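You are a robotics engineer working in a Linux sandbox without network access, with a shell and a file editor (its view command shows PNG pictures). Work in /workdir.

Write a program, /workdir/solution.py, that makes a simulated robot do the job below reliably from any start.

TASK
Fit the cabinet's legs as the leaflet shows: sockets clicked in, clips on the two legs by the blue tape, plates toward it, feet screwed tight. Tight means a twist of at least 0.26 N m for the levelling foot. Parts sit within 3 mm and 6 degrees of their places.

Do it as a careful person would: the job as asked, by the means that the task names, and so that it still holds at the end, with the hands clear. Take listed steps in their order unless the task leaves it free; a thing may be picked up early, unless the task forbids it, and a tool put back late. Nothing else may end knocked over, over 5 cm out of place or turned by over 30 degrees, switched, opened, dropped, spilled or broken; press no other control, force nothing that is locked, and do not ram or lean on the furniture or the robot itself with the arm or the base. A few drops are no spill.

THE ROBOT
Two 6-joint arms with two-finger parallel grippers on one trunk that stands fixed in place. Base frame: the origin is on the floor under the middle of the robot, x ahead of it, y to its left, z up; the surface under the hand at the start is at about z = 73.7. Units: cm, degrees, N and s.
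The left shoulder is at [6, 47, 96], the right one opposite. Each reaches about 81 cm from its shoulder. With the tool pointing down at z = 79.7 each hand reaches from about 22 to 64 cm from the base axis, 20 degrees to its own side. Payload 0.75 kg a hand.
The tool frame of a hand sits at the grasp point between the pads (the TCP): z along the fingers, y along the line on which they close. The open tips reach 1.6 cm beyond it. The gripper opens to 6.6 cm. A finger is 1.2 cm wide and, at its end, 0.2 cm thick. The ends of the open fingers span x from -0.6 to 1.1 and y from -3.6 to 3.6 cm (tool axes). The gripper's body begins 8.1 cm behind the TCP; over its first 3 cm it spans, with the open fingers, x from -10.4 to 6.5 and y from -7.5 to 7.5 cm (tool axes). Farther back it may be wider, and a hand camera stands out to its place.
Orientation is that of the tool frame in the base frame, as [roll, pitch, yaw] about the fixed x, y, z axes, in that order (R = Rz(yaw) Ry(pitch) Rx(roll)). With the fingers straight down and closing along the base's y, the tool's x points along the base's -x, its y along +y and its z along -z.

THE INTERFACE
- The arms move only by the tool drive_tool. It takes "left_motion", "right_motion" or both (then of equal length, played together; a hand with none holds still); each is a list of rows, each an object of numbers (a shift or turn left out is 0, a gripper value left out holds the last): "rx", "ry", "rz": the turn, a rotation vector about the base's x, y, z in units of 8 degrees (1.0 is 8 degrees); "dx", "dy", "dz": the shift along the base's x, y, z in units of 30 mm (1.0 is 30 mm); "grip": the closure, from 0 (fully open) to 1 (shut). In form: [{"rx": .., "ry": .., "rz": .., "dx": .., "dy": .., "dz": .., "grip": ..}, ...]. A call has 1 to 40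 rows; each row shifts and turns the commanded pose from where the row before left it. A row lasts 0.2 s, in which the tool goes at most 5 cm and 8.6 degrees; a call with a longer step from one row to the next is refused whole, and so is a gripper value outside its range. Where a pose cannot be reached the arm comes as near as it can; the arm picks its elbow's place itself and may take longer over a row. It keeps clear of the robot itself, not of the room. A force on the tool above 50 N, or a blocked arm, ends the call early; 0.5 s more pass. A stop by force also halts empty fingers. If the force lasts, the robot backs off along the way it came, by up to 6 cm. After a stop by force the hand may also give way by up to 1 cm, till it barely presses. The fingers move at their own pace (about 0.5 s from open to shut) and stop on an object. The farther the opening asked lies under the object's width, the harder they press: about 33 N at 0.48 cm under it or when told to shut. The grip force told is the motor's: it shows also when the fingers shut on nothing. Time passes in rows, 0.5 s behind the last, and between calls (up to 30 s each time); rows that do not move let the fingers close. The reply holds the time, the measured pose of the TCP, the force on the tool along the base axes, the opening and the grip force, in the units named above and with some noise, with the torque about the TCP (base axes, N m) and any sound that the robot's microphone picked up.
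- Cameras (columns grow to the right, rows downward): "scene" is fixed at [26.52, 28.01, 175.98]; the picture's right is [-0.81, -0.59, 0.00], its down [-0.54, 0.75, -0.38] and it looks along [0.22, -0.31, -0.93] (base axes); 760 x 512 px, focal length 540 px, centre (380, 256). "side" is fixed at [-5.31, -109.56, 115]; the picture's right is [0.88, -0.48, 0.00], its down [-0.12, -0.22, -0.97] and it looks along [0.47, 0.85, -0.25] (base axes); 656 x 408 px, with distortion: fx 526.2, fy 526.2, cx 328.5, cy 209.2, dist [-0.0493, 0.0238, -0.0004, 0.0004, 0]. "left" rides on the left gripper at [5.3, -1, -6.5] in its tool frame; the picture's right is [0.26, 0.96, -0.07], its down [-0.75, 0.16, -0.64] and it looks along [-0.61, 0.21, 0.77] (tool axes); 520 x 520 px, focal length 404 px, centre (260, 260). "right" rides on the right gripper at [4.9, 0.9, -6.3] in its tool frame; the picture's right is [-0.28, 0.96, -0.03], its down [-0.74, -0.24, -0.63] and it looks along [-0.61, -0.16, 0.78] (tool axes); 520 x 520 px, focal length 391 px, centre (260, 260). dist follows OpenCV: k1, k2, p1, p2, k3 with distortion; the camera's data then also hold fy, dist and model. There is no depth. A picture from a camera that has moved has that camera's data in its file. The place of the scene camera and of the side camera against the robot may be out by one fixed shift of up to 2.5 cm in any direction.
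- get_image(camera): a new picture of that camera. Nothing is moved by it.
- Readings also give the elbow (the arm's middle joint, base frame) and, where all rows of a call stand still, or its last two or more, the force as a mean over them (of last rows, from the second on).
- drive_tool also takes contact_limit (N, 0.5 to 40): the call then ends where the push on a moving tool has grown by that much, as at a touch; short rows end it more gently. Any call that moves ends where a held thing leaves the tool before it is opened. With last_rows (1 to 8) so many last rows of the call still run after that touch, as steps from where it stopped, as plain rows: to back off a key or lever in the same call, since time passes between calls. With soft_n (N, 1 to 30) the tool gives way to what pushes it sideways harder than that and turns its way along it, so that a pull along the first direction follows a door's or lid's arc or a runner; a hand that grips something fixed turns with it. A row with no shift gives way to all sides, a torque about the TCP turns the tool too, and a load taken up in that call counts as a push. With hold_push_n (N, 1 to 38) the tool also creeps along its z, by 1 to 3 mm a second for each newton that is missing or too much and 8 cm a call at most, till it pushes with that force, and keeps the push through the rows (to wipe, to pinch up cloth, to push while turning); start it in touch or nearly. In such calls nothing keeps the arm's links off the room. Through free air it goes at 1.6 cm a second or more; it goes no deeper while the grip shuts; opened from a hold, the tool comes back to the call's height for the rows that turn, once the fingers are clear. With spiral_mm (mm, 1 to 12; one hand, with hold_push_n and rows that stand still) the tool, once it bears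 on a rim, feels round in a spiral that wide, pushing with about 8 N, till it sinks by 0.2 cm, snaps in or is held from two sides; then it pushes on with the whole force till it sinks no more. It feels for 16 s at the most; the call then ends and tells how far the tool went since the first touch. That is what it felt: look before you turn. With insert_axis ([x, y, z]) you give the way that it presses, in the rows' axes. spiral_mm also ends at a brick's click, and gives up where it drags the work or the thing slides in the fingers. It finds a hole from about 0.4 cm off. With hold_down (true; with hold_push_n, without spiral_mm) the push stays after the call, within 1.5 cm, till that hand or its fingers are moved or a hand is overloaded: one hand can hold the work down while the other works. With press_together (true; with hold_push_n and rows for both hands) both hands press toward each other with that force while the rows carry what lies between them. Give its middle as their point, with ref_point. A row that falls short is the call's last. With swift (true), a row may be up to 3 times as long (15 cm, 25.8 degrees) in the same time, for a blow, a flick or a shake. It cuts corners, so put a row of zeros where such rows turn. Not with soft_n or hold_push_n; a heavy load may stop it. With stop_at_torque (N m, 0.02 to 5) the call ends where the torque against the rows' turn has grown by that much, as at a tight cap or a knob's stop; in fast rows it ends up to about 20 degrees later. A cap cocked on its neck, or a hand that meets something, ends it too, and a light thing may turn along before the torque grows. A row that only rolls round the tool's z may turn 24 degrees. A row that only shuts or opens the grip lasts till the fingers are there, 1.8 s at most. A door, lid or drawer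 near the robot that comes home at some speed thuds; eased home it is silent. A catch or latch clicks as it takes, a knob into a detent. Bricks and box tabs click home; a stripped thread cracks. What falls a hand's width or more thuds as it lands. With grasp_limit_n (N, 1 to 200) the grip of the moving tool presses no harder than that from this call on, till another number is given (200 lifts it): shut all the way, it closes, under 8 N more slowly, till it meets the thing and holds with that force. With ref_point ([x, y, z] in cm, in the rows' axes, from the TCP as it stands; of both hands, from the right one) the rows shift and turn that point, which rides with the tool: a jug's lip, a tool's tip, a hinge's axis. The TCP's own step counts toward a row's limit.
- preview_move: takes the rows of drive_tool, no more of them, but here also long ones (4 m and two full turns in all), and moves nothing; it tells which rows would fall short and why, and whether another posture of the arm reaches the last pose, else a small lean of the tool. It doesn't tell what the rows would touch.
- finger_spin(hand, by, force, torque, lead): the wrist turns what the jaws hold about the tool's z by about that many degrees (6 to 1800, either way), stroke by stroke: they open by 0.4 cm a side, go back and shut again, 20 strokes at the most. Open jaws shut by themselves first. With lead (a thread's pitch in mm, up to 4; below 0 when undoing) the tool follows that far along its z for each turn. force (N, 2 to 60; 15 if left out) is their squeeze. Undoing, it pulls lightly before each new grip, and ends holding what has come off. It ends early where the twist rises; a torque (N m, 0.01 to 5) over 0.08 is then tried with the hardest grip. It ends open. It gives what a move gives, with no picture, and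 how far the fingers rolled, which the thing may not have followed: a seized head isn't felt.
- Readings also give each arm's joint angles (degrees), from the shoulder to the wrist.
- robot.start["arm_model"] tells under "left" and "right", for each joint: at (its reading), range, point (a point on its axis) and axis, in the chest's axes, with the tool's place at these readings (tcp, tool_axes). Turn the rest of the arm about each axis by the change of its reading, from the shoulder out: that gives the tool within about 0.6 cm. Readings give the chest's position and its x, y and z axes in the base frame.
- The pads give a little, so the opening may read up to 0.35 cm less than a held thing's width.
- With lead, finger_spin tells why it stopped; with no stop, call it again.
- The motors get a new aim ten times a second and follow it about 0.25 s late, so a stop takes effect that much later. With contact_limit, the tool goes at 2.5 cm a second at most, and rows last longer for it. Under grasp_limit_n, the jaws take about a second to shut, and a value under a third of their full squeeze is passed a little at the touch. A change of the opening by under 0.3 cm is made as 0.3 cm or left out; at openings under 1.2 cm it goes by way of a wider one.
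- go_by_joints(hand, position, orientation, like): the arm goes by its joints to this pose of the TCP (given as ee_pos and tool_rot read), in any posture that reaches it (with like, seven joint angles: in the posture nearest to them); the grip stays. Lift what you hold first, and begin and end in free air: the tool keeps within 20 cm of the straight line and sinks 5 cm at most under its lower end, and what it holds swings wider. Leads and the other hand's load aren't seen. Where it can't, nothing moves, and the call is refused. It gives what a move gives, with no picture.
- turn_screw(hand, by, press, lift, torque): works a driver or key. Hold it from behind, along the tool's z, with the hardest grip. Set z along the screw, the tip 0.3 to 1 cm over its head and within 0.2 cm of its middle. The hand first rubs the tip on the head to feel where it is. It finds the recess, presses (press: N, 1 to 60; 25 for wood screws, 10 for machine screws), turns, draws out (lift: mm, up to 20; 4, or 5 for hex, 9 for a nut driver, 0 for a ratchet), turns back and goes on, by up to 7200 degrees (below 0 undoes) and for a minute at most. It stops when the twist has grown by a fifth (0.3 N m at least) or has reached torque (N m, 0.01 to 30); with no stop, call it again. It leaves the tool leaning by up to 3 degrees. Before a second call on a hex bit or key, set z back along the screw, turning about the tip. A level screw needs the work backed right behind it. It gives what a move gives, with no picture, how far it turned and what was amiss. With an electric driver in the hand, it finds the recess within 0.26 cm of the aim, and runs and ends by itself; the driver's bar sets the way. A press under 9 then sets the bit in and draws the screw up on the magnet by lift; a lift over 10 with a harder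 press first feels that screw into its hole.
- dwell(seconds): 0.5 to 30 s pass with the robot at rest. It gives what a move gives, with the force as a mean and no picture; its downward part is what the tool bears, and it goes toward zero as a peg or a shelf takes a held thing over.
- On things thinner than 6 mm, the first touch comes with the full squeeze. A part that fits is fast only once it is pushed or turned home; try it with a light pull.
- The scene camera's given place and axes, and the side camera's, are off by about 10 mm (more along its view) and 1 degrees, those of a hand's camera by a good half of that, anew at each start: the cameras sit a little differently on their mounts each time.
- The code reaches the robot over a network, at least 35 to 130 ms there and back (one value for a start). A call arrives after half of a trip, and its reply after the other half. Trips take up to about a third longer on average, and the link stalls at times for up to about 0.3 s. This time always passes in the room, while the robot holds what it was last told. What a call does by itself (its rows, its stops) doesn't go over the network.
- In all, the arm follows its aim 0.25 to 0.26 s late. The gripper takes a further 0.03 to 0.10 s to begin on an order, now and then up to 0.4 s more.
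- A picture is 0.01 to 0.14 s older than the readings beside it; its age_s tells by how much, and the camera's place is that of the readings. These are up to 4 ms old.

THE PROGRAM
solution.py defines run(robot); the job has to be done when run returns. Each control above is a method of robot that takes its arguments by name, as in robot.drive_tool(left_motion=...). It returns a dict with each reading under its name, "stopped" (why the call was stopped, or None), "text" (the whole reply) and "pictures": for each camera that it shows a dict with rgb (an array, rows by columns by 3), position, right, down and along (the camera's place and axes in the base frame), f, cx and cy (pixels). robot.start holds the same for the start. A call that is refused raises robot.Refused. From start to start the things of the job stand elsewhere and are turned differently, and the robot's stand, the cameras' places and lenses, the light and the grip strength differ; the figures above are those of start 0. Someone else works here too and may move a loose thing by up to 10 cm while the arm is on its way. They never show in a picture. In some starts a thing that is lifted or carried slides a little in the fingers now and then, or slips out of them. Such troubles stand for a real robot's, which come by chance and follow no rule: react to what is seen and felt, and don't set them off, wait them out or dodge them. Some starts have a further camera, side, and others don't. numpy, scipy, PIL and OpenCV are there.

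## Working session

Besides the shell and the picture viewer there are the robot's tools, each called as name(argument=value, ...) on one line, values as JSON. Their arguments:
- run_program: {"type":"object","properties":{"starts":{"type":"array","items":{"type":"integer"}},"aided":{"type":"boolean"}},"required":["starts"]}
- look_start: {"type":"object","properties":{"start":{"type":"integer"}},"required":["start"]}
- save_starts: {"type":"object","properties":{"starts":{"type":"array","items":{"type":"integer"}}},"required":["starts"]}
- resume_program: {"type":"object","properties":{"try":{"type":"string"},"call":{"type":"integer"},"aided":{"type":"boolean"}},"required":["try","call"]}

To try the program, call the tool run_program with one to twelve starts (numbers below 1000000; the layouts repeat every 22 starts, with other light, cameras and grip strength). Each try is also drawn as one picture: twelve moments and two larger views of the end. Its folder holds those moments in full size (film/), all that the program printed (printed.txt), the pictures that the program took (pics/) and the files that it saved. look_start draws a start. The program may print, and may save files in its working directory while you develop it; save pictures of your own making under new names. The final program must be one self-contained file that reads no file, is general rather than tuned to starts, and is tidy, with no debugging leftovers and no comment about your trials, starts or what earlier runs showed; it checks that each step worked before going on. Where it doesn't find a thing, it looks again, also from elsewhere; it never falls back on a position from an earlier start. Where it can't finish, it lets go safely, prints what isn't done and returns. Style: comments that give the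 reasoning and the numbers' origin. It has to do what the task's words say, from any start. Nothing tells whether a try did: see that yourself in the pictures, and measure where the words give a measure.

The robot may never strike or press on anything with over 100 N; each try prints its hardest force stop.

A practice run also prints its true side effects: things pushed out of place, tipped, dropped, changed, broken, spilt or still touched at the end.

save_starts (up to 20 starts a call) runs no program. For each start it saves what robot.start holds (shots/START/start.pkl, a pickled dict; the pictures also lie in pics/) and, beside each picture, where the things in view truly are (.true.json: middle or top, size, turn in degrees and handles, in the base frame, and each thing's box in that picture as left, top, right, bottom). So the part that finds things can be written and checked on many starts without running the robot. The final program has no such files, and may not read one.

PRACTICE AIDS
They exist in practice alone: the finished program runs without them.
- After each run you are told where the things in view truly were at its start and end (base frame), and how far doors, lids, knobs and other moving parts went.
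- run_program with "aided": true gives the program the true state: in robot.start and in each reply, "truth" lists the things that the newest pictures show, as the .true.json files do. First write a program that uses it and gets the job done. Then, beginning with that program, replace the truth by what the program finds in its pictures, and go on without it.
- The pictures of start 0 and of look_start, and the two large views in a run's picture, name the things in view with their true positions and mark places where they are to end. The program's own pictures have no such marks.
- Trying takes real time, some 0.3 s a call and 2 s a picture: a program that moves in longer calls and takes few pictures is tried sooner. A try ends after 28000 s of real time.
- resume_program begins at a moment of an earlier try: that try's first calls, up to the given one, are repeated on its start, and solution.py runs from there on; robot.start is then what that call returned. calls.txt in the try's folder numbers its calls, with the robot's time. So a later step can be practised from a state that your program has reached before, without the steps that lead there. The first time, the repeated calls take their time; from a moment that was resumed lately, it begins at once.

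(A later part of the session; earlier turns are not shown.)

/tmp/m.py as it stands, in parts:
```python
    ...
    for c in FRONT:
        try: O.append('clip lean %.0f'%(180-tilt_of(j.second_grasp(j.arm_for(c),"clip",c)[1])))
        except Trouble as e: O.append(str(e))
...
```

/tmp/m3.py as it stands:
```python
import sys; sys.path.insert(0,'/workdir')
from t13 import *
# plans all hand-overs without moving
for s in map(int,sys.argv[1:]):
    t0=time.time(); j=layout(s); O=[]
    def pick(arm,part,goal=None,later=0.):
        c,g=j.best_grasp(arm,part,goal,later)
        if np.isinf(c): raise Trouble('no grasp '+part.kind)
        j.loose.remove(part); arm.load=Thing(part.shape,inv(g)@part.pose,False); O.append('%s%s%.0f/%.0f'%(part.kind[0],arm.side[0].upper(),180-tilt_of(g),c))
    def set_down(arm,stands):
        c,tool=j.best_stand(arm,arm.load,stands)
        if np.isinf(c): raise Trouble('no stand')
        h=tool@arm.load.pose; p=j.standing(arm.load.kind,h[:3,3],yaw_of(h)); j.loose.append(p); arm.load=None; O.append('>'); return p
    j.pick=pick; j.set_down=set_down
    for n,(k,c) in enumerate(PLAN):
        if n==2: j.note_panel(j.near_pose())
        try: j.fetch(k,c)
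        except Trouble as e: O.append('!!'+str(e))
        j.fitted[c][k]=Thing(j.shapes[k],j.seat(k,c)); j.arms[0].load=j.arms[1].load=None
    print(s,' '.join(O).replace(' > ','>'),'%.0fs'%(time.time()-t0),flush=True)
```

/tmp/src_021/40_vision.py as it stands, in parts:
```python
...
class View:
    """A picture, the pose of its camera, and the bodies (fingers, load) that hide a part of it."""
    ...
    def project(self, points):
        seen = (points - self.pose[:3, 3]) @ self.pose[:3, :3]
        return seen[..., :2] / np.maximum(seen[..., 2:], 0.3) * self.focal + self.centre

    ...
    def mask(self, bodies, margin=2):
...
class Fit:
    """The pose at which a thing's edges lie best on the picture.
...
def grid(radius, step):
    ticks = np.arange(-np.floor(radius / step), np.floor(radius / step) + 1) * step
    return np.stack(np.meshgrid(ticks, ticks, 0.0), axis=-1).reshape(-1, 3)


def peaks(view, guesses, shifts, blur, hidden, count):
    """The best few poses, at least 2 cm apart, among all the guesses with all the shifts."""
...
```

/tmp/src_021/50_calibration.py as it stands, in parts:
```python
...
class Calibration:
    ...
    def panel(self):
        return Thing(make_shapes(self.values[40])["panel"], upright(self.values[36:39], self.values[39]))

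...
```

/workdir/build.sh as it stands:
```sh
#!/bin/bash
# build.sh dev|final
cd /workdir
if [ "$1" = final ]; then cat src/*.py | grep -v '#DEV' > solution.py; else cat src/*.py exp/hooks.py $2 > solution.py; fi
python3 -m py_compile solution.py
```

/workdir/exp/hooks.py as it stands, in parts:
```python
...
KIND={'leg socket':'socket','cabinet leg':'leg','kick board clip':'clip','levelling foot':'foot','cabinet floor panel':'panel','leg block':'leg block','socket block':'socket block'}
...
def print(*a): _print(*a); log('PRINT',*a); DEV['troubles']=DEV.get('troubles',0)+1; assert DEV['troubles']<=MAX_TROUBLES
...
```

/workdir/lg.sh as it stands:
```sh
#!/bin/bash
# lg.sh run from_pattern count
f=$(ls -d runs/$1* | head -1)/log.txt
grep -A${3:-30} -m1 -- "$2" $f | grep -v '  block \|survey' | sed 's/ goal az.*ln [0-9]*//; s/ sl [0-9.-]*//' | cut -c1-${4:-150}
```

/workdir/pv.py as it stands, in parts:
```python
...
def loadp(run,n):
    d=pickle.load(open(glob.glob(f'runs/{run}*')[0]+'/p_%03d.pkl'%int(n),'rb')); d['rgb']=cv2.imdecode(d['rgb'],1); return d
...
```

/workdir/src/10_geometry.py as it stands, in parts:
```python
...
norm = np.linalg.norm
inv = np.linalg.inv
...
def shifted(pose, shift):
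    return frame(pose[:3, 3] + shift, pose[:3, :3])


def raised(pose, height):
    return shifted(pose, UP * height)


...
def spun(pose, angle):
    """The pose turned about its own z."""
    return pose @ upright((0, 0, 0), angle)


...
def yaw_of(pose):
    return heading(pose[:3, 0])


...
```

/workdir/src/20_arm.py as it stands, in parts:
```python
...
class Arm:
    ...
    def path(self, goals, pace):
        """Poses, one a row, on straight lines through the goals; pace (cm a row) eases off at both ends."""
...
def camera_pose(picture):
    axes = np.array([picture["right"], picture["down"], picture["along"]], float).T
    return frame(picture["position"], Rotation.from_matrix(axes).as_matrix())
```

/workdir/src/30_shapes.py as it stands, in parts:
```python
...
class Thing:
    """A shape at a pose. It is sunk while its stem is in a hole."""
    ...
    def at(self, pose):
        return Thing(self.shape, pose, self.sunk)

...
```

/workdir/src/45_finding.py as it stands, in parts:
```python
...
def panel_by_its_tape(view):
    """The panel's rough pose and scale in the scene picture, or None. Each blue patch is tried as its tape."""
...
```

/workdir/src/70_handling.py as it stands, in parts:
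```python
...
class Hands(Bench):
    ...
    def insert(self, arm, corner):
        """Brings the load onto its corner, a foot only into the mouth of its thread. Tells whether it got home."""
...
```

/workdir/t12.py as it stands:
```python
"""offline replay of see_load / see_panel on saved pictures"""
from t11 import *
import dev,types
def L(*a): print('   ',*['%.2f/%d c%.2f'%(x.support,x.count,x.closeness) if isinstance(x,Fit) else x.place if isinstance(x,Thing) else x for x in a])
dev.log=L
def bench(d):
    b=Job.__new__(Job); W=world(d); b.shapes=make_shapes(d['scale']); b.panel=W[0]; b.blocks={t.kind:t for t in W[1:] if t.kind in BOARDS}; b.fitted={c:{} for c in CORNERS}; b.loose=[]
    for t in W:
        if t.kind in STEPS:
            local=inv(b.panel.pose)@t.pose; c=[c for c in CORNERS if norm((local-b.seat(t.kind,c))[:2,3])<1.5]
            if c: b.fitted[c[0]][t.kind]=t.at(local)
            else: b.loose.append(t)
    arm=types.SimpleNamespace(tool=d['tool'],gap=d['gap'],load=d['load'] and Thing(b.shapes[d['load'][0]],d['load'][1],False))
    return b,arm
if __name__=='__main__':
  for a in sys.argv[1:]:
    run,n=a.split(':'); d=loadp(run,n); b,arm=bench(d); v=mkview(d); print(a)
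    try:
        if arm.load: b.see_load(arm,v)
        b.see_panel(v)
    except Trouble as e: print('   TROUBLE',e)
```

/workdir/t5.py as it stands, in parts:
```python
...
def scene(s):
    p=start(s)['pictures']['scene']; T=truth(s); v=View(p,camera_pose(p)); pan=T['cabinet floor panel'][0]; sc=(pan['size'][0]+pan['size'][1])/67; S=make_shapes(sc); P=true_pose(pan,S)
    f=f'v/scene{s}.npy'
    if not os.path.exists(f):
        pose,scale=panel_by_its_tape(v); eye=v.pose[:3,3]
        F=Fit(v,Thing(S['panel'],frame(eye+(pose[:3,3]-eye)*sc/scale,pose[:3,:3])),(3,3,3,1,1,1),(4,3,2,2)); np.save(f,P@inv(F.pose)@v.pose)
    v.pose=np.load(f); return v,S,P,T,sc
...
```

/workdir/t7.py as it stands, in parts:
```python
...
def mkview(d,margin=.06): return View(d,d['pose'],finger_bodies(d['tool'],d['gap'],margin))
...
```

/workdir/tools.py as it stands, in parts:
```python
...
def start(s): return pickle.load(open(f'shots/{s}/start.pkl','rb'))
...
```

```bash
cd /workdir && echo >> src/30_shapes.py && cat t11.py | head -12 && cat > /tmp/m6.py <<'E'
import sys; sys.path.insert(0,'/workdir')
from t5 import *
o=[]
for s in range(26):
    v,S,P,T,sc=scene(s); old=v.pose; p=start(s)['pictures']['scene']; sce=View(p,camera_pose(p)); panel=Thing(S['panel'],shifted(P,[.7,-.6,.3]))
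    guesses = [panel.at(spun(raised(panel.pose, height), turn)) for height in (-3, 0, 3) for turn in (-2, 0, 2)]
    pose = (peaks(sce, guesses, grid(8, 0.3), 2.0, sce.mask([]), 1) or [panel.pose])[0]
    fit = Fit(sce, panel.at(pose), (3, 3, 3, 1, 1, 1), (6, 4, 3, 2, 2))
    new=P@inv(fit.pose)@sce.pose
    pts=np.array([t['centre'] for k in T if k in KIND for t in T[k]]); a=v.project(pts); v.pose=new; b=v.project(pts)
    o.append('%d:%.2f/%.1f/%.1f'%(s,fit.support,norm(fit.thing.place-panel.place),np.abs(a-b).max()))
print(*o)
from t12 import *
for run in ('021_start25','021_start30','021_start33','021_start36','021_start42','021_start49'):
    o=[]
    for n in (2,12):
        d=loadp(run,n); v=mkview(d); r=panel_by_its_tape(v); t=[t for t in d['truth'] if t['name']=='cabinet floor panel'][0]
        o.append(r and (str((r[0][:2,3]-t['centre'][:2]).round(1)),round(yaw_of(r[0])-t['yaw']),round(r[1]-(t['size'][0]+t['size'][1])/67,2)))
    print(run,o)
E
python3 /tmp/m6.py; python3 /tmp/m.py | sed 's/clip lean//g'
```

```text
from t7 import *
def world(d):
    S=make_shapes(d['scale']); return [Thing(S[k],p,s) for k,p,s in d['things']]
if __name__=='__main__':
  for n in (42,43):
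    d=loadp('016_start20',n); v=mkview(d); W=world(d); parts=[t for t in W if t.kind in STEPS]
    for t in parts:
        if t.kind=='leg': print(n,t.place,t.sunk,v.project(t.top))
    print([t['centre'] for t in d['truth'] if t['name']=='cabinet leg'])
    part=min([t for t in parts if t.kind=='leg'],key=lambda t:norm(v.project((t.place+t.top)/2)-[290,120]))
    others=[p for p in parts if p is not part]
    print([(m,t.place) for m,t in spot(v,part,1.5,1,others)]); f=Fit(v,part,UPRIGHT_DOUBT,(10,6,4,3),others); print(f.support,f.thing.place,likeness(v,f.thing))
0:0.96/2.7/0.0 1:1.00/3.3/0.0 2:1.00/2.2/0.1 3:0.86/3.0/0.0 4:0.78/3.0/0.1 5:0.93/2.4/0.0 6:0.85/3.6/0.0 7:1.00/2.2/0.0 8:0.98/2.4/0.0 9:0.97/1.4/0.0 10:0.96/2.9/0.0 11:0.90/2.0/0.0 12:0.93/3.2/0.1 13:0.98/4.7/0.0 14:0.82/1.7/0.1 15:0.97/2.8/0.1 16:0.91/3.3/0.0 17:0.80/1.8/0.0 18:0.92/1.5/0.1 19:1.00/3.4/0.1 20:1.00/3.7/0.0 21:1.00/2.4/0.0 22:0.83/3.6/0.0 23:1.00/2.7/0.0 24:1.00/4.3/0.0 25:0.89/0.9/0.0
021_start25 [('[-0.1  0.1]', -1, np.float64(0.02)), ('[ 0.  -1.7]', 1, np.float64(0.01))]
021_start30 [('[0.6 0.8]', 4, np.float64(0.02)), ('[1.  1.3]', 1, np.float64(0.03))]
021_start33 [('[ 1.1 -1.6]', 2, np.float64(0.01)), ('[2.7 1.9]', 1, np.float64(0.07))]
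021_start36 [('[ 1.5 -0.1]', 1, np.float64(-0.01)), ('[1.1 0.2]', -1, np.float64(0.03))]
021_start42 [('[-0.7 -0.9]', 3, np.float64(0.02)), ('[-1.1  1. ]', 2, np.float64(0.01))]
021_start49 [('[1.2 2. ]', 0, np.float64(-0.04)), ('[-0.1 -0.8]', 0, np.float64(-0.03))]
 0 55.5 [  3.  -1. -24.] 90:14l(0, 0)  32  32 1s
 1 57.3 [-3. -1. 24.] 90:12l(0, 0)  32  32 1s
 2 56.3 [ 1.  1. 24.] 90:12r(0, 0)  32  32 1s
 3 60.0 [  4.  -1. -18.] 90:10l(0, 0)  32  32 1s
 4 55.6 [1. 0. 3.] 90:14l(0, 0)  32  32 1s
 5 59.1 [ 4. -0. -0.] 90:8l(0, 0)  0  32 1s
 6 56.8 [ 4. -1. -9.] 90:8l(0, 0)  32  32 1s
 7 56.5 [-3. -0.  3.] 90:16l(0, 0)  32  32 1s
 8 61.3 [ 4. -1. -9.] 90:12l(5, 5)  32  32 1s
 9 55.4 [ 3. -0. -3.] 90:8l(0, 0)  32  32 1s
10 55.8 [-1. -0.  9.] 90:10l(0, 0)  32  32 1s
11 56.2 [ 4.  1. 12.] 90:11l(-5, -5)  32  32 1s
12 55.4 [4. 0. 0.] 90:12l(0, 0)  32  32 1s
13 56.6 [ 2.  0. -0.] 90:8l(-5, -5)  32  32 1s
14 59.8 [ 4.  2. -9.] 90:7l(0, 0)  0  32 1s
15 56.8 [4. 1. 6.] 90:8l(0, 0)  32  32 1s
16 57.9 [  3.  -1. -18.] 90:11l(0, 0)  32  32 1s
17 55.4 [-1.  0.  0.] 90:10r(0, 0)  32  32 1s
18 56.8 [1. 0. 3.] 90:13l(0, 0)  32  32 1s
19 56.0 [-0. -0. -3.] 90:2l(0, 0) 180:9r(0, 0) 90:8l(0, 0)  32  32 2s
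20 60.0 [-0. -0. 24.] 90:12l(5, 5) 180:10r(10, 10)  32  32 3s
21 55.2 [-4.  0. -0.] 90:8r(0, 0)  32  32 1s
```

```bash
cd /workdir && ./build.sh dev && python3 /tmp/m3.py 2 19
```

```text
2 sL0/0 sL12/3>sR0/0 sL0/0 sL12/3>sR0/0 lR4/1 lR4/2 lR0/3>lL8/2 lR0/3>lL8/2 cL0/1 cL0/2>cR0/1 fR0/0 fR0/0 fR0/1>fL4/1 fR0/1>fL0/0 4s
19 sL0/0 sL0/5>sR20/5 sL0/0 sL0/1>sR0/1 lR8/3 lR8/3 lR24/6>lL4/2 lR0/2>lL8/2 cL0/0 cL0/3>cR0/2 fR4/1 fR0/0 fR20/4>fL0/0 fR0/1>fL0/0 4s
```

run_program(starts=[49,112,114,117,119,120,122,123,129], aided=true)

```text
start 49: the program ran to its end; ended at 1854 s after 1058 calls; force stops 0; side effects: none; picture: runs/022_start49/film.png
truly, at the start (base frame, cm): cabinet floor panel middle [53.0, 11.2, 74.0], turned -110.0 degrees; cabinet leg middle [37.6, -22.7, 78.1], turned -81.0 degrees; kick board clip middle [41.3, 50.2, 74.0], turned -63.0 degrees; cabinet leg middle [45.6, -21.6, 78.1], turned 98.0 degrees; kick board clip middle [39.6, 36.9, 74.0], turned -133.0 degrees; cabinet leg middle [53.6, -20.5, 78.1], turned -169.0 degrees; cabinet leg middle [61.7, -19.4, 78.1], turned 4.0 degrees; leg socket middle [51.5, 48.8, 75.6], turned -97.0 degrees; levelling foot middle [38.7, -30.6, 75.2], turned 55.0 degrees; leg socket middle [50.4, 40.1, 75.6], turned -97.0 degrees; levelling foot middle [46.7, -29.5, 75.2], turned 7.0 degrees; leg socket middle [60.2, 47.7, 75.6], turned -97.0 degrees; levelling foot middle [54.7, -28.4, 75.2], turned -145.0 degrees; leg socket middle [59.1, 39.0, 75.6], turned -97.0 degrees; levelling foot middle [62.8, -27.3, 75.2], turned 95.0 degrees; leg block middle [50.2, -25.1, 74.2], turned -82.0 degrees
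truly, at the end (base frame, cm): cabinet floor panel middle [49.7, 6.9, 74.0], turned -111.0 degrees; cabinet leg middle [53.3, -8.5, 80.3], turned -111.0 degrees; kick board clip middle [45.6, 22.4, 78.4], turned -108.0 degrees; cabinet leg middle [46.1, 22.3, 80.3], turned 159.0 degrees; kick board clip middle [36.4, -2.1, 78.4], turned -111.0 degrees; cabinet leg middle [36.8, -2.3, 80.3], turned -111.0 degrees; cabinet leg middle [62.5, 16.2, 80.3], turned 69.0 degrees; leg socket middle [36.9, -2.3, 75.7], turned -111.0 degrees; levelling foot middle [53.3, -8.5, 84.8], turned 146.0 degrees; leg socket middle [46.1, 22.3, 75.6], turned -111.0 degrees; levelling foot middle [46.1, 22.3, 84.8], turned 115.0 degrees; leg socket middle [53.3, -8.5, 75.6], turned -111.0 degrees; levelling foot middle [36.8, -2.3, 84.8], turned -27.0 degrees; leg socket middle [62.5, 16.1, 75.6], turned -111.0 degrees; levelling foot middle [62.5, 16.2, 84.8], turned -155.0 degrees; socket block middle [55.2, 43.8, 74.0], turned -96.0 degrees
front right socket: the socket doesn't sit right
front right clip: the clip doesn't sit right
putting the panel back: the panel doesn't go all the way back
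putting the panel back: the panel doesn't go all the way back
All legs are fitted.

start 112: the program ran to its end; ended at 1418 s after 825 calls; force stops 0; side effects: none; picture: runs/022_start112/film.png
truly, at the start (base frame, cm): cabinet floor panel middle [53.3, -0.2, 74.8], turned -112.0 degrees; cabinet leg middle [31.6, -32.4, 79.0], turned -2.0 degrees; kick board clip middle [44.7, 34.8, 74.8], turned -66.0 degrees; cabinet leg middle [40.0, -32.3, 79.0], turned 91.0 degrees; kick board clip middle [38.6, 24.9, 74.8], turned -137.0 degrees; cabinet leg middle [48.4, -32.3, 79.0], turned -87.0 degrees; cabinet leg middle [56.7, -32.2, 79.0], turned 5.0 degrees; leg socket middle [57.2, 40.4, 76.4], turned -102.0 degrees; levelling foot middle [31.7, -40.7, 76.0], turned -37.0 degrees; leg socket middle [55.0, 31.6, 76.4], turned 76.0 degrees; levelling foot middle [40.1, -40.6, 76.0], turned 43.0 degrees; leg socket middle [66.0, 38.2, 76.4], turned 76.0 degrees; levelling foot middle [48.4, -40.5, 76.0], turned -151.0 degrees; leg socket middle [63.8, 29.4, 76.4], turned 76.0 degrees; levelling foot middle [56.8, -40.5, 76.0], turned -168.0 degrees; leg block middle [44.2, -36.5, 75.0], turned -89.0 degrees
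truly, at the end (base frame, cm): cabinet floor panel middle [52.6, -0.8, 74.8], turned -89.0 degrees; cabinet leg middle [62.0, -14.2, 81.3], turned 1.0 degrees; kick board clip middle [43.3, -14.7, 79.3], turned -90.0 degrees; cabinet leg middle [43.8, -14.7, 81.3], turned 91.0 degrees; kick board clip middle [42.7, 12.4, 79.3], turned -87.0 degrees; cabinet leg middle [43.1, 12.5, 81.3], turned -89.0 degrees; cabinet leg middle [61.3, 13.0, 81.3], turned 91.0 degrees; leg socket middle [61.3, 13.0, 76.4], turned -89.0 degrees; levelling foot middle [43.8, -14.7, 85.9], turned 40.0 degrees; leg socket middle [43.2, 12.6, 76.4], turned 91.0 degrees; levelling foot middle [43.1, 12.5, 85.9], turned 146.0 degrees; leg socket middle [62.0, -14.3, 76.4], turned 91.0 degrees; levelling foot middle [61.3, 13.0, 85.9], turned -42.0 degrees; leg socket middle [43.9, -14.7, 76.4], turned 91.0 degrees; levelling foot middle [62.0, -14.2, 85.9], turned -87.0 degrees; leg block middle [44.2, -36.6, 75.0], turned -89.0 degrees
All legs are fitted.

start 114: the program ran to its end; ended at 1583 s after 917 calls; force stops 0; side effects: none; picture: runs/022_start114/film.png
truly, at the start (base frame, cm): cabinet floor panel middle [55.0, 1.0, 74.5], turned -94.0 degrees; cabinet leg middle [39.4, -27.6, 78.8], turned 180.0 degrees; kick board clip middle [44.3, 40.4, 74.5], turned -95.0 degrees; cabinet leg middle [48.0, -27.5, 78.8], turned -88.0 degrees; kick board clip middle [49.0, 28.1, 74.5], turned -91.0 degrees; cabinet leg middle [56.6, -27.5, 78.8], turned 90.0 degrees; cabinet leg middle [65.2, -27.4, 78.8], turned 178.0 degrees; leg socket middle [60.3, 38.6, 76.2], turned 84.0 degrees; levelling foot middle [39.5, -36.1, 75.7], turned 54.0 degrees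; leg socket middle [59.4, 29.3, 76.2], turned 84.0 degrees; levelling foot middle [48.1, -36.0, 75.7], turned 160.0 degrees; leg socket middle [69.5, 37.6, 76.2], turned 84.0 degrees; levelling foot middle [56.6, -36.0, 75.7], turned -134.0 degrees; leg socket middle [68.6, 28.4, 76.2], turned 84.0 degrees; levelling foot middle [65.2, -35.9, 75.7], turned 154.0 degrees; leg block middle [52.3, -31.9, 74.7], turned -90.0 degrees
truly, at the end (base frame, cm): cabinet floor panel middle [53.5, -1.8, 74.5], turned -96.0 degrees; cabinet leg middle [61.3, -16.6, 81.2], turned 174.0 degrees; kick board clip middle [45.3, 13.0, 79.1], turned -96.0 degrees; cabinet leg middle [42.9, -14.8, 81.2], turned -96.0 degrees; kick board clip middle [42.5, -14.6, 79.1], turned -97.0 degrees; cabinet leg middle [45.6, 13.0, 81.2], turned 174.0 degrees; cabinet leg middle [64.1, 11.1, 81.2], turned -96.0 degrees; leg socket middle [64.1, 11.2, 76.2], turned 84.0 degrees; levelling foot middle [42.9, -14.8, 85.9], turned 103.0 degrees; leg socket middle [45.6, 13.0, 76.2], turned 84.0 degrees; levelling foot middle [45.6, 13.0, 85.9], turned -137.0 degrees; leg socket middle [61.3, -16.6, 76.2], turned 84.0 degrees; levelling foot middle [61.3, -16.6, 85.9], turned -101.0 degrees; leg socket middle [42.8, -14.8, 76.2], turned 84.0 degrees; levelling foot middle [64.1, 11.1, 85.9], turned -137.0 degrees; leg block middle [52.3, -31.9, 74.7], turned -90.0 degrees
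All legs are fitted.

start 117: the program ran to its end; ended at 1755 s after 1012 calls; force stops 0; side effects: none; picture: runs/022_start117/film.png
truly, at the start (base frame, cm): cabinet floor panel middle [58.1, -2.4, 74.6], turned -99.0 degrees; cabinet leg middle [42.8, -27.2, 78.9], turned 65.0 degrees; kick board clip middle [43.4, 36.0, 74.6], turned -99.0 degrees; cabinet leg middle [50.8, -30.8, 78.9], turned 157.0 degrees; kick board clip middle [42.6, 27.7, 74.6], turned -164.0 degrees; cabinet leg middle [58.7, -34.4, 78.9], turned 65.0 degrees; cabinet leg middle [66.7, -38.1, 78.9], turned -29.0 degrees; leg socket middle [60.1, 40.7, 76.3], turned 51.0 degrees; levelling foot middle [39.2, -35.0, 75.8], turned 89.0 degrees; leg socket middle [54.1, 33.3, 76.3], turned 51.0 degrees; levelling foot middle [47.2, -38.7, 75.8], turned -3.0 degrees; leg socket middle [67.5, 34.7, 76.3], turned 51.0 degrees; levelling foot middle [55.1, -42.3, 75.8], turned 53.0 degrees; leg socket middle [61.5, 27.3, 76.3], turned 54.0 degrees; levelling foot middle [63.1, -45.9, 75.8], turned -43.0 degrees; leg block middle [52.9, -36.7, 74.8], turned -115.0 degrees
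truly, at the end (base frame, cm): cabinet floor panel middle [57.0, 0.0, 74.6], turned -96.0 degrees; cabinet leg middle [46.1, -13.1, 81.4], turned 84.0 degrees; kick board clip middle [45.8, -13.1, 79.3], turned -97.0 degrees; cabinet leg middle [64.9, -15.2, 81.4], turned 174.0 degrees; kick board clip middle [48.6, 15.2, 79.3], turned -99.0 degrees; cabinet leg middle [49.1, 15.2, 81.4], turned 84.0 degrees; cabinet leg middle [68.0, 13.1, 81.4], turned 84.0 degrees; leg socket middle [68.0, 13.2, 76.3], turned 84.0 degrees; levelling foot middle [64.9, -15.2, 86.2], turned -126.0 degrees; leg socket middle [49.1, 15.2, 76.3], turned 84.0 degrees; levelling foot middle [46.1, -13.1, 86.2], turned 172.0 degrees; leg socket middle [46.1, -13.2, 76.3], turned -96.0 degrees; levelling foot middle [49.1, 15.2, 86.2], turned -112.0 degrees; leg socket middle [64.9, -15.2, 76.3], turned 84.0 degrees; levelling foot middle [68.0, 13.1, 86.2], turned 157.0 degrees; leg block middle [53.0, -36.6, 74.8], turned -115.0 degrees
front left leg: the right arm was stopped (stopped in row 20 (right hand): the held thing left the tool; the commanded pose is now the measured one)
front right clip: the fingers don't get round the clip
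front right clip: the fingers don't get round the clip
front right clip: the fingers don't get round the clip
front right clip: the clip doesn't sit right
Not done: front right clip

start 119: the program ran to its end; ended at 1541 s after 829 calls; force stops 0; side effects: none; picture: runs/022_start119/film.png
truly, at the start (base frame, cm): cabinet floor panel middle [48.9, 3.3, 74.0], turned -87.0 degrees; cabinet leg middle [43.2, -26.6, 78.4], turned 85.0 degrees; kick board clip middle [47.3, 45.7, 74.0], turned -79.0 degrees; cabinet leg middle [51.9, -27.4, 78.4], turned 85.0 degrees; kick board clip middle [40.5, 36.0, 74.0], turned -119.0 degrees; cabinet leg middle [60.7, -28.3, 78.4], turned 80.0 degrees; cabinet leg middle [69.4, -29.1, 78.4], turned 85.0 degrees; leg socket middle [55.6, 42.5, 75.8], turned 93.0 degrees; levelling foot middle [42.4, -35.2, 75.3], turned -101.0 degrees; leg socket middle [56.2, 33.1, 75.8], turned 93.0 degrees; levelling foot middle [51.1, -36.1, 75.3], turned -150.0 degrees; leg socket middle [65.1, 43.1, 75.8], turned 96.0 degrees; levelling foot middle [59.9, -36.9, 75.3], turned -8.0 degrees; leg socket middle [65.7, 33.6, 75.8], turned 93.0 degrees; levelling foot middle [68.6, -37.7, 75.3], turned -76.0 degrees; leg block middle [55.9, -32.3, 74.2], turned -95.0 degrees
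truly, at the end (base frame, cm): cabinet floor panel middle [47.8, -1.0, 74.0], turned -90.0 degrees; cabinet leg middle [57.4, -15.1, 80.8], turned 90.0 degrees; kick board clip middle [37.7, 13.1, 78.8], turned -87.0 degrees; cabinet leg middle [38.4, -15.3, 80.8], turned 90.0 degrees; kick board clip middle [37.9, -15.2, 78.8], turned -91.0 degrees; cabinet leg middle [38.2, 13.2, 80.8], turned 90.0 degrees; cabinet leg middle [57.1, 13.3, 80.8], turned 90.0 degrees; leg socket middle [57.2, 13.4, 75.8], turned 90.0 degrees; levelling foot middle [38.4, -15.3, 85.7], turned 102.0 degrees; leg socket middle [38.2, 13.2, 75.8], turned 90.0 degrees; levelling foot middle [38.2, 13.2, 85.7], turned 87.0 degrees; leg socket middle [57.4, -15.2, 75.8], turned 90.0 degrees; levelling foot middle [57.4, -15.1, 85.7], turned -167.0 degrees; leg socket middle [38.4, -15.3, 75.8], turned 90.0 degrees; levelling foot middle [57.1, 13.3, 85.7], turned 154.0 degrees; leg block middle [56.0, -32.2, 74.2], turned -95.0 degrees
All legs are fitted.

start 120: the program ran to its end; ended at 1439 s after 860 calls; force stops 0; side effects: none; picture: runs/022_start120/film.png
truly, at the start (base frame, cm): cabinet floor panel middle [51.0, 0.2, 74.4], turned -105.0 degrees; cabinet leg middle [35.1, -31.9, 78.7], turned 2.0 degrees; kick board clip middle [48.0, 35.9, 74.4], turned -81.0 degrees; cabinet leg middle [43.7, -31.0, 78.7], turned 96.0 degrees; kick board clip middle [49.7, 28.2, 74.4], turned -114.0 degrees; cabinet leg middle [52.4, -30.1, 78.7], turned -175.0 degrees; cabinet leg middle [61.0, -29.2, 78.7], turned 96.0 degrees; leg socket middle [64.8, 41.4, 76.1], turned 68.0 degrees; levelling foot middle [35.9, -40.4, 75.6], turned 74.0 degrees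; leg socket middle [61.3, 32.7, 76.1], turned 68.0 degrees; levelling foot middle [44.6, -39.5, 75.6], turned 69.0 degrees; leg socket middle [73.6, 37.9, 76.1], turned 67.0 degrees; levelling foot middle [53.2, -38.7, 75.6], turned -18.0 degrees; leg socket middle [70.1, 29.2, 76.1], turned 68.0 degrees; levelling foot middle [61.9, -37.8, 75.6], turned -154.0 degrees; leg block middle [48.5, -34.9, 74.6], turned -84.0 degrees
truly, at the end (base frame, cm): cabinet floor panel middle [51.2, -0.2, 74.4], turned -97.0 degrees; cabinet leg middle [58.7, -15.4, 81.1], turned -7.0 degrees; kick board clip middle [39.5, -12.9, 79.1], turned -99.0 degrees; cabinet leg middle [40.0, -13.1, 81.1], turned 173.0 degrees; kick board clip middle [43.0, 15.0, 79.1], turned -95.0 degrees; cabinet leg middle [43.6, 15.0, 81.1], turned -97.0 degrees; cabinet leg middle [62.3, 12.6, 81.1], turned 173.0 degrees; leg socket middle [62.3, 12.6, 76.1], turned 83.0 degrees; levelling foot middle [62.3, 12.6, 85.9], turned 125.0 degrees; leg socket middle [43.6, 15.0, 76.1], turned 83.0 degrees; levelling foot middle [43.6, 15.0, 85.9], turned 118.0 degrees; leg socket middle [40.0, -13.1, 76.1], turned 83.0 degrees; levelling foot middle [40.0, -13.1, 85.9], turned 28.0 degrees; leg socket middle [58.7, -15.5, 76.1], turned 83.0 degrees; levelling foot middle [58.7, -15.4, 85.9], turned -140.0 degrees; leg block middle [48.5, -34.9, 74.6], turned -84.0 degrees
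All legs are fitted.

start 122: the program ran to its end; ended at 1425 s after 834 calls; force stops 0; side effects: none; picture: runs/022_start122/film.png
truly, at the start (base frame, cm): cabinet floor panel middle [51.4, 6.5, 74.0], turned -91.0 degrees; cabinet leg middle [40.2, -25.4, 78.0], turned 96.0 degrees; kick board clip middle [35.5, 42.4, 74.0], turned -36.0 degrees; cabinet leg middle [48.1, -24.6, 78.0], turned 96.0 degrees; kick board clip middle [34.7, 35.0, 74.0], turned -109.0 degrees; cabinet leg middle [56.0, -23.7, 78.0], turned 3.0 degrees; cabinet leg middle [63.8, -22.9, 78.0], turned 96.0 degrees; leg socket middle [52.8, 49.2, 75.6], turned -109.0 degrees; levelling foot middle [41.0, -33.2, 75.2], turned -88.0 degrees; leg socket middle [50.0, 41.1, 75.6], turned -109.0 degrees; levelling foot middle [48.9, -32.3, 75.2], turned -85.0 degrees; leg socket middle [60.9, 46.4, 75.6], turned -109.0 degrees; levelling foot middle [56.8, -31.5, 75.2], turned -169.0 degrees; leg socket middle [58.1, 38.3, 75.6], turned -109.0 degrees; levelling foot middle [64.6, -30.7, 75.2], turned 170.0 degrees; leg block middle [52.4, -28.1, 74.2], turned -84.0 degrees
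truly, at the end (base frame, cm): cabinet floor panel middle [48.2, 0.4, 74.0], turned -98.0 degrees; cabinet leg middle [54.9, -13.5, 80.2], turned 82.0 degrees; kick board clip middle [41.1, 14.4, 78.3], turned -98.0 degrees; cabinet leg middle [37.9, -11.1, 80.2], turned 82.0 degrees; kick board clip middle [37.6, -11.1, 78.3], turned -98.0 degrees; cabinet leg middle [41.5, 14.4, 80.2], turned 82.0 degrees; cabinet leg middle [58.4, 12.0, 80.2], turned 82.0 degrees; leg socket middle [37.9, -11.2, 75.6], turned -98.0 degrees; levelling foot middle [37.9, -11.1, 84.6], turned 66.0 degrees; leg socket middle [58.5, 12.0, 75.6], turned -98.0 degrees; levelling foot middle [54.9, -13.5, 84.6], turned 51.0 degrees; leg socket middle [54.9, -13.6, 75.6], turned 82.0 degrees; levelling foot middle [41.5, 14.4, 84.6], turned -11.0 degrees; leg socket middle [41.5, 14.4, 75.6], turned -98.0 degrees; levelling foot middle [58.4, 12.0, 84.6], turned -75.0 degrees; socket block middle [55.5, 43.7, 74.0], turned -109.0 degrees
putting the panel back: the panel doesn't go all the way back
putting the panel back: the panel doesn't go all the way back
All legs are fitted.

start 123: the program ran to its end; ended at 1415 s after 846 calls; force stops 0; side effects: none; picture: runs/022_start123/film.png
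truly, at the start (base frame, cm): cabinet floor panel middle [47.9, 7.0, 74.4], turned -93.0 degrees; cabinet leg middle [34.9, -23.5, 78.8], turned -180.0 degrees; kick board clip middle [36.9, 44.0, 74.4], turned -60.0 degrees; cabinet leg middle [43.7, -23.0, 78.8], turned -174.0 degrees; kick board clip middle [34.2, 33.2, 74.4], turned -86.0 degrees; cabinet leg middle [52.6, -22.5, 78.8], turned 93.0 degrees; cabinet leg middle [61.5, -21.9, 78.8], turned 93.0 degrees; leg socket middle [51.9, 43.5, 76.2], turned 98.0 degrees; levelling foot middle [35.4, -32.2, 75.7], turned 175.0 degrees; leg socket middle [53.3, 34.0, 76.2], turned 98.0 degrees; levelling foot middle [44.2, -31.7, 75.7], turned -8.0 degrees; leg socket middle [61.5, 44.9, 76.2], turned 98.0 degrees; levelling foot middle [53.1, -31.2, 75.7], turned -2.0 degrees; leg socket middle [62.8, 35.4, 76.2], turned 100.0 degrees; levelling foot middle [62.0, -30.7, 75.7], turned 130.0 degrees; leg block middle [48.4, -27.2, 74.6], turned -87.0 degrees
truly, at the end (base frame, cm): cabinet floor panel middle [46.6, 3.4, 74.4], turned -90.0 degrees; cabinet leg middle [56.3, -11.0, 81.3], turned -180.0 degrees; kick board clip middle [36.5, -11.1, 79.2], turned -90.0 degrees; cabinet leg middle [37.1, -11.1, 81.3], turned -180.0 degrees; kick board clip middle [36.3, 17.7, 79.2], turned -89.0 degrees; cabinet leg middle [36.8, 17.8, 81.3], turned 90.0 degrees; cabinet leg middle [56.1, 18.0, 81.3], turned -180.0 degrees; leg socket middle [56.1, 18.0, 76.2], turned 90.0 degrees; levelling foot middle [56.3, -11.0, 86.2], turned -154.0 degrees; leg socket middle [36.9, 17.8, 76.2], turned 90.0 degrees; levelling foot middle [37.1, -11.1, 86.2], turned 56.0 degrees; leg socket middle [56.4, -11.0,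 76.2], turned 90.0 degrees; levelling foot middle [36.8, 17.8, 86.2], turned 56.0 degrees; leg socket middle [37.1, -11.1, 76.2], turned 90.0 degrees; levelling foot middle [56.1, 18.0, 86.2], turned -147.0 degrees; leg block middle [48.3, -27.2, 74.6], turned -87.0 degrees
back left foot: the fingers don't get round the foot
All legs are fitted.

start 129: the program ran to its end; ended at 409 s after 279 calls; force stops 2, the hardest at 51 N; side effects: none; picture: runs/022_start129/film.png
truly, at the start (base frame, cm): cabinet floor panel middle [53.3, 12.1, 74.9], turned -97.0 degrees; cabinet leg middle [40.3, -24.9, 79.0], turned -74.0 degrees; kick board clip middle [36.2, 47.9, 74.9], turned -76.0 degrees; cabinet leg middle [48.4, -22.9, 79.0], turned 104.0 degrees; kick board clip middle [37.1, 37.1, 74.9], turned -82.0 degrees; cabinet leg middle [56.5, -20.9, 79.0], turned 11.0 degrees; cabinet leg middle [64.5, -18.9, 79.0], turned 101.0 degrees; leg socket middle [45.2, 52.2, 76.5], turned 112.0 degrees; levelling foot middle [42.2, -32.9, 76.1], turned -167.0 degrees; leg socket middle [48.7, 43.8, 76.5], turned 110.0 degrees; levelling foot middle [50.3, -30.9, 76.1], turned 94.0 degrees; leg socket middle [53.6, 55.6, 76.5], turned 112.0 degrees; levelling foot middle [58.4, -28.9, 76.1], turned -125.0 degrees; leg socket middle [57.0, 47.3, 76.5], turned 112.0 degrees; levelling foot middle [66.5, -26.9, 76.1], turned 159.0 degrees
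truly, at the end (base frame, cm): cabinet floor panel middle [53.2, 11.9, 74.9], turned -97.0 degrees; cabinet leg middle [40.3, -24.9, 79.0], turned -74.0 degrees; kick board clip middle [36.2, 47.9, 74.9], turned -76.0 degrees; cabinet leg middle [48.4, -22.9, 79.0], turned 104.0 degrees; kick board clip middle [37.1, 37.1, 74.9], turned -82.0 degrees; cabinet leg middle [56.5, -20.9, 79.0], turned 11.0 degrees; cabinet leg middle [64.5, -18.9, 79.0], turned 101.0 degrees; leg socket middle [45.2, 52.2, 76.5], turned 112.0 degrees; levelling foot middle [42.2, -32.9, 76.1], turned -167.0 degrees; leg socket middle [42.6, -0.5, 76.5], turned 83.0 degrees; levelling foot middle [50.3, -30.9, 76.1], turned 94.0 degrees; leg socket middle [53.6, 55.6, 76.5], turned 112.0 degrees; levelling foot middle [58.4, -28.9, 76.1], turned -125.0 degrees; leg socket middle [45.9, 26.5, 76.5], turned 83.0 degrees; levelling foot middle [66.5, -26.9, 76.1], turned 159.0 degrees; leg block middle [53.4, -26.0, 75.1], turned -76.0 degrees
front right socket: the panel isn't where it was
front right socket: the right arm was stopped (stopped in row 2 (right hand): the force on the tool passed its limit at 51 N (the readings are from after the stop); the commanded pose is now the measured one)
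front right socket: the right arm was stopped (stopped in row 2 (right hand): the force on the tool passed its limit at 50 N (the readings are from after the stop); the commanded pose is now the measured one)
front right socket: the socket doesn't sit right
front right socket: the socket doesn't sit right
front right socket: the socket doesn't sit right
```

```bash
cd /workdir && ./lg.sh 022_start129 "== front left socket" 75 175 | cut -c1-175
```

```text
  86 #22 c48 == front left socket 0
  93 #23 c50   look 12.50 [-0.08 -0.04 0.02] socket[56.63 47.48 75.69] y113 t0.4 (err[-0.37 0.18 -0.06] y1 T0)
  99 #23 c56   round l[56.57 47.48 78.22] az -0 ln 0 Fz -0 Tz 0.01 gap 6.20 off[-0.06 0.00 0.03]
 107 #24 c61   load sup 1.00/124 [0.09 0.01 0.02 -0.04 -0.40 -0.29] socket[41.86 19.87 85.80] y83 t0.2 (err[-0.24 0.08 -0.04] y-0 T1)
 107 #24 c61   panel sup 1.00/137 [0.02 0.01 0.04 0.09 -0.05 -0.08] panel[53.22 12.24 75.72] y-97 t0.1 (err[-0.07 0.14 -0.09] y0 T0)
 112 #24 c65   touch l[45.97 26.82 79.57] az -30 ln 0 Fz 2 Tz -0.04 gap 4.06 off[0.18 -0.05 0.14]
 113 #24 c66   circle 0.00 l[45.89 26.88 79.44] az -30 ln 0 Fz 15 Tz 0.03 gap 4.06 off[0.10 0.01 0.00]
 118 #24 c68   circle 0.08 l[45.74 26.91 78.81] az -30 ln 1 Fz 12 Tz -0.01 gap 4.06 off[-0.04 0.04 -0.62]
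 119 #24 c69   press 18 l[45.73 26.93 78.65] az -30 ln 1 Fz 19 Tz 0.03 gap 4.06 off[-0.05 0.06 0.43] 
 120 #24 c70   press 23 l[45.73 26.93 78.62] az -30 ln 1 Fz 23 Tz 0.13 gap 4.06 off[-0.05 0.06 0.40] 
 121 #24 c71   press 28 l[45.72 26.92 78.56] az -30 ln 1 Fz 27 Tz 0.07 gap 4.06 off[-0.07 0.05 0.34] 
 122 #24 c72   press 33 l[45.72 26.93 78.11] az -30 ln 1 Fz 26 Tz 0.15 gap 4.06 off[-0.07 0.06 -0.12] heard: snap
 127 #25 c77   panel sup 1.00/115 [0.04 0.02 0.08 -0.21 -0.10 -0.09] panel[53.17 12.25 75.77] y-97 t0.2 (err[-0.13 0.15 -0.04] y-0 T0)
 127 #25 c77   seat sup 0.98/167 [-0.02 -0.01 -0.05 0.49 -0.04 0.15] socket[45.83 26.89 75.73] y-97 t0.3 (err[-0.28 0.09 -0.02] y0 T0)
 127 #25 c77 == front right socket 0
 129 #26 c79   look 12.50 [0.03 -0.00 0.06] socket[48.39 44.01 75.73] y111 t0.3 (err[-0.32 0.21 -0.01] y-0 T0)
 134 #26 c83   round l[48.37 43.99 78.22] az -0 ln 0 Fz -0 Tz -0.04 gap 6.28 off[-0.00 -0.02 -0.01]
 142 #27 c88   load sup 0.97/132 [-0.03 0.01 -0.01 -0.01 -0.26 0.17] socket[38.39 2.09 82.74] y68 t0.2 (err[-0.11 0.09 -0.01] y-0 T1)
 142 #27 c88   panel sup 1.00/50 [-0.06 0.05 0.01 0.05 -0.07 0.16] panel[53.23 12.31 75.70] y-97 t0.1 (err[-0.07 0.21 -0.11] y0 T0)
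 147 #27 c91   down l[42.36 5.97 79.51] az -43 ln 1 Fz 6 Tz -0.01 gap 4.06 off[0.10 0.01 0.12]
 158 #28 c97   look 12.50 [-0.09 0.03 -0.03] socket[42.26 6.02 76.87] y68 t0.5 (err[-0.15 0.02 -0.08] y-0 T0)
 164 #28 c102   round r[41.99 5.79 79.49] az 50 ln 20 Fz -5 Tz -0.05 gap 6.20 off[-0.06 0.01 0.02]
 170 #29 c107   load sup 0.99/140 [-0.04 -0.07 -0.05 0.05 0.07 -0.02] socket[46.42 -5.24 82.74] y83 t0.3 (err[-0.09 0.06 -0.00] y0 T0)
 170 #29 c107   panel sup 1.00/197 [0.00 0.03 -0.02 0.05 -0.09 0.01] panel[53.26 12.30 75.67] y-97 t0.1 (err[-0.04 0.20 -0.14] y0 T0)
 174 #29 c109   touch r[42.37 -0.38 79.51] az 65 ln 20 Fz 0 Tz 0.00 gap 4.06 off[-0.06 0.02 -0.05]
 175 #29 c110   circle 0.00 r[42.35 -0.59 78.89] az 65 ln 19 Fz 14 Tz 0.16 gap 4.06 off[-0.07 -0.19 -0.67]
 176 #29 c111   press 18 r[42.36 -0.59 78.77] az 65 ln 20 Fz 19 Tz 0.15 gap 4.06 off[-0.06 -0.20 0.42] 
 176 #29 c112   press 23 r[42.34 -0.60 78.66] az 65 ln 20 Fz 22 Tz 0.19 gap 4.06 off[-0.09 -0.21 0.31] 
 178 #29 c113   press 28 r[42.30 -0.67 78.45] az 66 ln 20 Fz 25 Tz 0.18 gap 4.06 off[-0.13 -0.28 0.10] 
 178 #29 c114   press 33 r[42.30 -0.76 78.23] az 65 ln 20 Fz 29 Tz 0.12 gap 4.06 off[-0.12 -0.36 -0.12] 
 179 #29 c115   press 38 r[42.23 -0.88 77.73] az 65 ln 19 Fz 30 Tz 0.15 gap 4.06 off[-0.19 -0.48 -0.62] 
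 180 #29 c116   press 43 r[42.29 -0.87 77.67] az 66 ln 20 Fz 44 Tz -0.12 gap 4.02 off[-0.13 -0.47 -0.68] heard: snap
 186 #30 c121   panel sup 0.83/129 sup 0.86/81 sup 0.40/152 [-0.04 0.03 0.04 -0.08 0.10 0.16] panel[53.15 11.85 75.72] y-97 t0.1 (err[-0.15 -0.25 -0.09] y0 T0)
 186 #30 c121   panel sup 0.81/129 sup 0.86/81 sup 0.31/153 [-0.04 0.03 0.04 -0.07 0.10 0.15] panel[53.15 11.85 75.72] y-97 t0.1 (err[-0.15 -0.25 -0.08] y0 T0)
 186 #30 c121 PRINT front right socket: the panel isn't where it was
 186 #30 c121 == front right socket 1
 207 #32 c133   panel sup 0.92/156 [-0.03 0.05 -0.03 0.08 -0.16 -0.08] panel[53.25 12.25 75.65] y-97 t0.2 (err[-0.05 0.15 -0.15] y0 T0)
 207 #32 c133   seat sup 0.99/160 [0.04 0.01 0.03 2.14 -0.31 179.91] socket[42.61 -0.22 75.71] y83 t1.2 (err[-0.10 0.06 -0.14] y0 T1)
 213 #32 c139   round r[42.55 -0.29 78.43] az 50 ln 8 Fz 0 Tz -0.02 gap 6.20 off[0.03 0.05 0.14]
 222 #32 c144   press 18 r[42.58 -0.19 78.35] az 50 ln 7 Fz 19 Tz 0.08 gap 4.06 off[0.00 -0.04 -0.05] 
 223 #32 c145   press 23 r[42.58 -0.18 78.35] az 50 ln 7 Fz 25 Tz -0.02 gap 4.06 off[-0.00 -0.03 -0.04] 
 224 #32 c146   press 28 r[42.58 -0.18 78.34] az 50 ln 7 Fz 29 Tz 0.00 gap 4.06 off[0.00 -0.03 -0.06] 
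 225 #32 c147   press 33 r[42.58 -0.17 78.33] az 50 ln 7 Fz 31 Tz 0.02 gap 4.06 off[0.00 -0.02 -0.06] 
 226 #32 c148   press 38 r[42.46 -0.35 77.52] az 50 ln 6 Fz 31 Tz -0.11 gap 4.06 off[-0.11 -0.20 -0.87] 
 227 #32 c149   !! ['stops so far: 1, the hardest at 51 N', 'stopped in row 2 (right hand): the force on the tool passed its limit at 51 N (the readings are from after the sto
 227 #32 c149 PRINT front right socket: the right arm was stopped (stopped in row 2 (right hand): the force on the tool passed its limit at 51 N (the readings are from after t
 227 #32 c149 == front right socket 2
 228 #32 c150   !! ['stops so far: 1, the hardest at 51 N']
 229 #32 c151   !! ['stops so far: 1, the hardest at 51 N']
 230 #32 c152   !! ['stops so far: 1, the hardest at 51 N']
 231 #32 c153   !! ['stops so far: 1, the hardest at 51 N']
 232 #32 c154   !! ['stops so far: 1, the hardest at 51 N']
 234 #32 c155   !! ['stops so far: 1, the hardest at 51 N']
 235 #32 c156   !! ['stops so far: 1, the hardest at 51 N']
 236 #32 c157   !! ['stops so far: 1, the hardest at 51 N']
 240 #32 c158   !! ['stops so far: 1, the hardest at 51 N']
 248 #33 c160   !! ['stops so far: 1, the hardest at 51 N']
 248 #34 c161   panel sup 0.91/157 [-0.04 0.06 -0.04 0.03 -0.16 -0.15] panel[53.26 12.22 75.65] y-97 t0.2 (err[-0.04 0.11 -0.16] y0 T0)
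 248 #34 c161   seat sup 0.99/160 [0.03 0.00 -0.03 0.36 0.30 0.03] socket[42.63 -0.24 75.66] y-97 t0.4 (err[-0.08 0.05 -0.09] y0 T0)
 249 #34 c162   !! ['stops so far: 1, the hardest at 51 N']
 250 #34 c163   !! ['stops so far: 1, the hardest at 51 N']
 251 #34 c164   !! ['stops so far: 1, the hardest at 51 N']
 252 #34 c165   !! ['stops so far: 1, the hardest at 51 N']
 254 #34 c166   !! ['stops so far: 1, the hardest at 51 N']
 254 #34 c167   !! ['stops so far: 1, the hardest at 51 N']
 255 #34 c168   !! ['stops so far: 1, the hardest at 51 N']
 256 #34 c169   !! ['stops so far: 1, the hardest at 51 N']
 257 #34 c170   !! ['stops so far: 1, the hardest at 51 N']
 257 #34 c170   round r[42.50 -0.28 78.23] az 50 ln 8 Fz -4 Tz 0.04 gap 6.20 off[-0.04 0.06 -0.00]
 258 #34 c171   !! ['stops so far: 1, the hardest at 51 N']
```

```bash
cd /workdir && ./lg.sh 022_start49 "== front right socket" 34 165 | grep -v "  panel"
```

```text
 126 #25 c77 == front right socket 0
 128 #26 c79   look 12.50 [-0.15 0.05 0.11] socket[51.92 48.56 75.09] y82 t0.4 (err[0.51 -0.24 0.23] y-1 T0)
 133 #26 c83   round l[51.91 48.59 77.64] az -0 ln 0 Fz 0 Tz -0.01 gap 6.09 off[0.01 0.03 0.07]
 142 #27 c88   load sup 0.98/131 [-0.03 0.01 0.03 0.08 -0.14 0.06] socket[37.89 0.17 82.18] y55 t0.1 (err[0.39 -0.23 0.11] y0 T1)
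 147 #27 c91   down l[41.79 7.19 78.78] az -27 ln 0 Fz 8 Tz 0.10 gap 3.93 off[-0.05 -0.06 0.09]
 159 #28 c97   look 12.50 [-0.07 -0.11 -0.14] socket[41.65 7.11 76.03] y55 t0.3 (err[0.34 -0.38 -0.04] y0 T0)
 163 #28 c101   round r[41.40 6.89 78.60] az 50 ln 24 Fz -1 Tz -0.03 gap 6.09 off[0.01 0.07 -0.00]
 170 #29 c106   load sup 0.94/142 [-0.03 -0.04 0.01 -0.02 0.24 -0.13] socket[43.99 0.11 79.27] y70 t0.3 (err[0.39 -0.29 0.00] y-0 T0)
 174 #29 c109   touch r[40.65 1.06 78.66] az 65 ln 24 Fz 2 Tz 0.11 gap 3.93 off[0.06 -0.10 0.03]
 175 #29 c110   circle 0.00 r[40.63 1.05 78.50] az 65 ln 24 Fz 17 Tz 0.09 gap 3.93 off[0.04 -0.11 -0.13]
 180 #29 c112   circle 0.08 r[40.55 0.98 78.06] az 65 ln 24 Fz 14 Tz 0.02 gap 3.93 off[-0.04 -0.19 -0.57]
 181 #29 c113   press 18 r[40.55 0.96 77.96] az 65 ln 24 Fz 17 Tz -0.03 gap 3.93 off[-0.04 -0.20 0.50] 
 182 #29 c114   press 23 r[40.54 0.97 77.79] az 65 ln 24 Fz 21 Tz -0.03 gap 3.93 off[-0.05 -0.20 0.33] 
 183 #29 c115   press 28 r[40.54 0.95 77.76] az 65 ln 24 Fz 25 Tz 0.06 gap 3.93 off[-0.05 -0.21 0.30] 
 184 #29 c116   press 33 r[40.53 0.94 77.76] az 65 ln 24 Fz 28 Tz 0.00 gap 3.93 off[-0.06 -0.23 0.30] 
 185 #29 c117   press 38 r[40.53 0.94 77.73] az 65 ln 24 Fz 32 Tz 0.07 gap 3.93 off[-0.06 -0.23 0.27] 
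 186 #29 c118   press 43 r[40.48 0.88 77.58] az 65 ln 24 Fz 37 Tz 0.09 gap 3.93 off[-0.11 -0.29 0.12] 
 187 #29 c119   press 48 r[40.48 0.88 77.58] az 65 ln 24 Fz 40 Tz 0.06 gap 3.93 off[-0.11 -0.29 0.12] 
 188 #29 c120   press 53 r[40.45 0.81 77.34] az 65 ln 24 Fz 42 Tz -0.03 gap 3.93 off[-0.14 -0.35 -0.11] 
 193 #30 c125   seat sup 0.53/161 [-0.38 0.04 0.12 1.06 -0.86 -0.88] socket[40.71 1.07 75.08] y-110 t1.3 (err[0.40 -0.52 0.01] y-1 T5)
 193 #30 c125 PRINT front right socket: the socket doesn't sit right
 193 #30 c125 == front right socket 1
 213 #32 c137   seat sup 1.00/160 [-0.07 0.01 0.15 0.02 4.37 -0.00] socket[40.81 1.37 75.09] y-109 t4.2 (err[0.48 -0.28 0.02] y-0 T5)
 222 #32 c145   round r[40.76 1.14 77.69] az 60 ln 12 Fz -1 Tz 0.09 gap 6.09 off[0.09 0.04 -0.02]
 230 #32 c150   press 18 r[40.70 1.30 77.54] az 60 ln 8 Fz 18 Tz -0.21 gap 3.91 off[-0.01 0.00 0.02] 
 231 #32 c151   press 23 r[40.72 1.33 77.50] az 60 ln 8 Fz 26 Tz -0.14 gap 3.91 off[0.01 0.03 -0.03] 
 232 #32 c152   press 28 r[40.70 1.35 77.49] az 60 ln 8 Fz 29 Tz -0.09 gap 3.91 off[-0.01 0.06 -0.03] heard: snap
```

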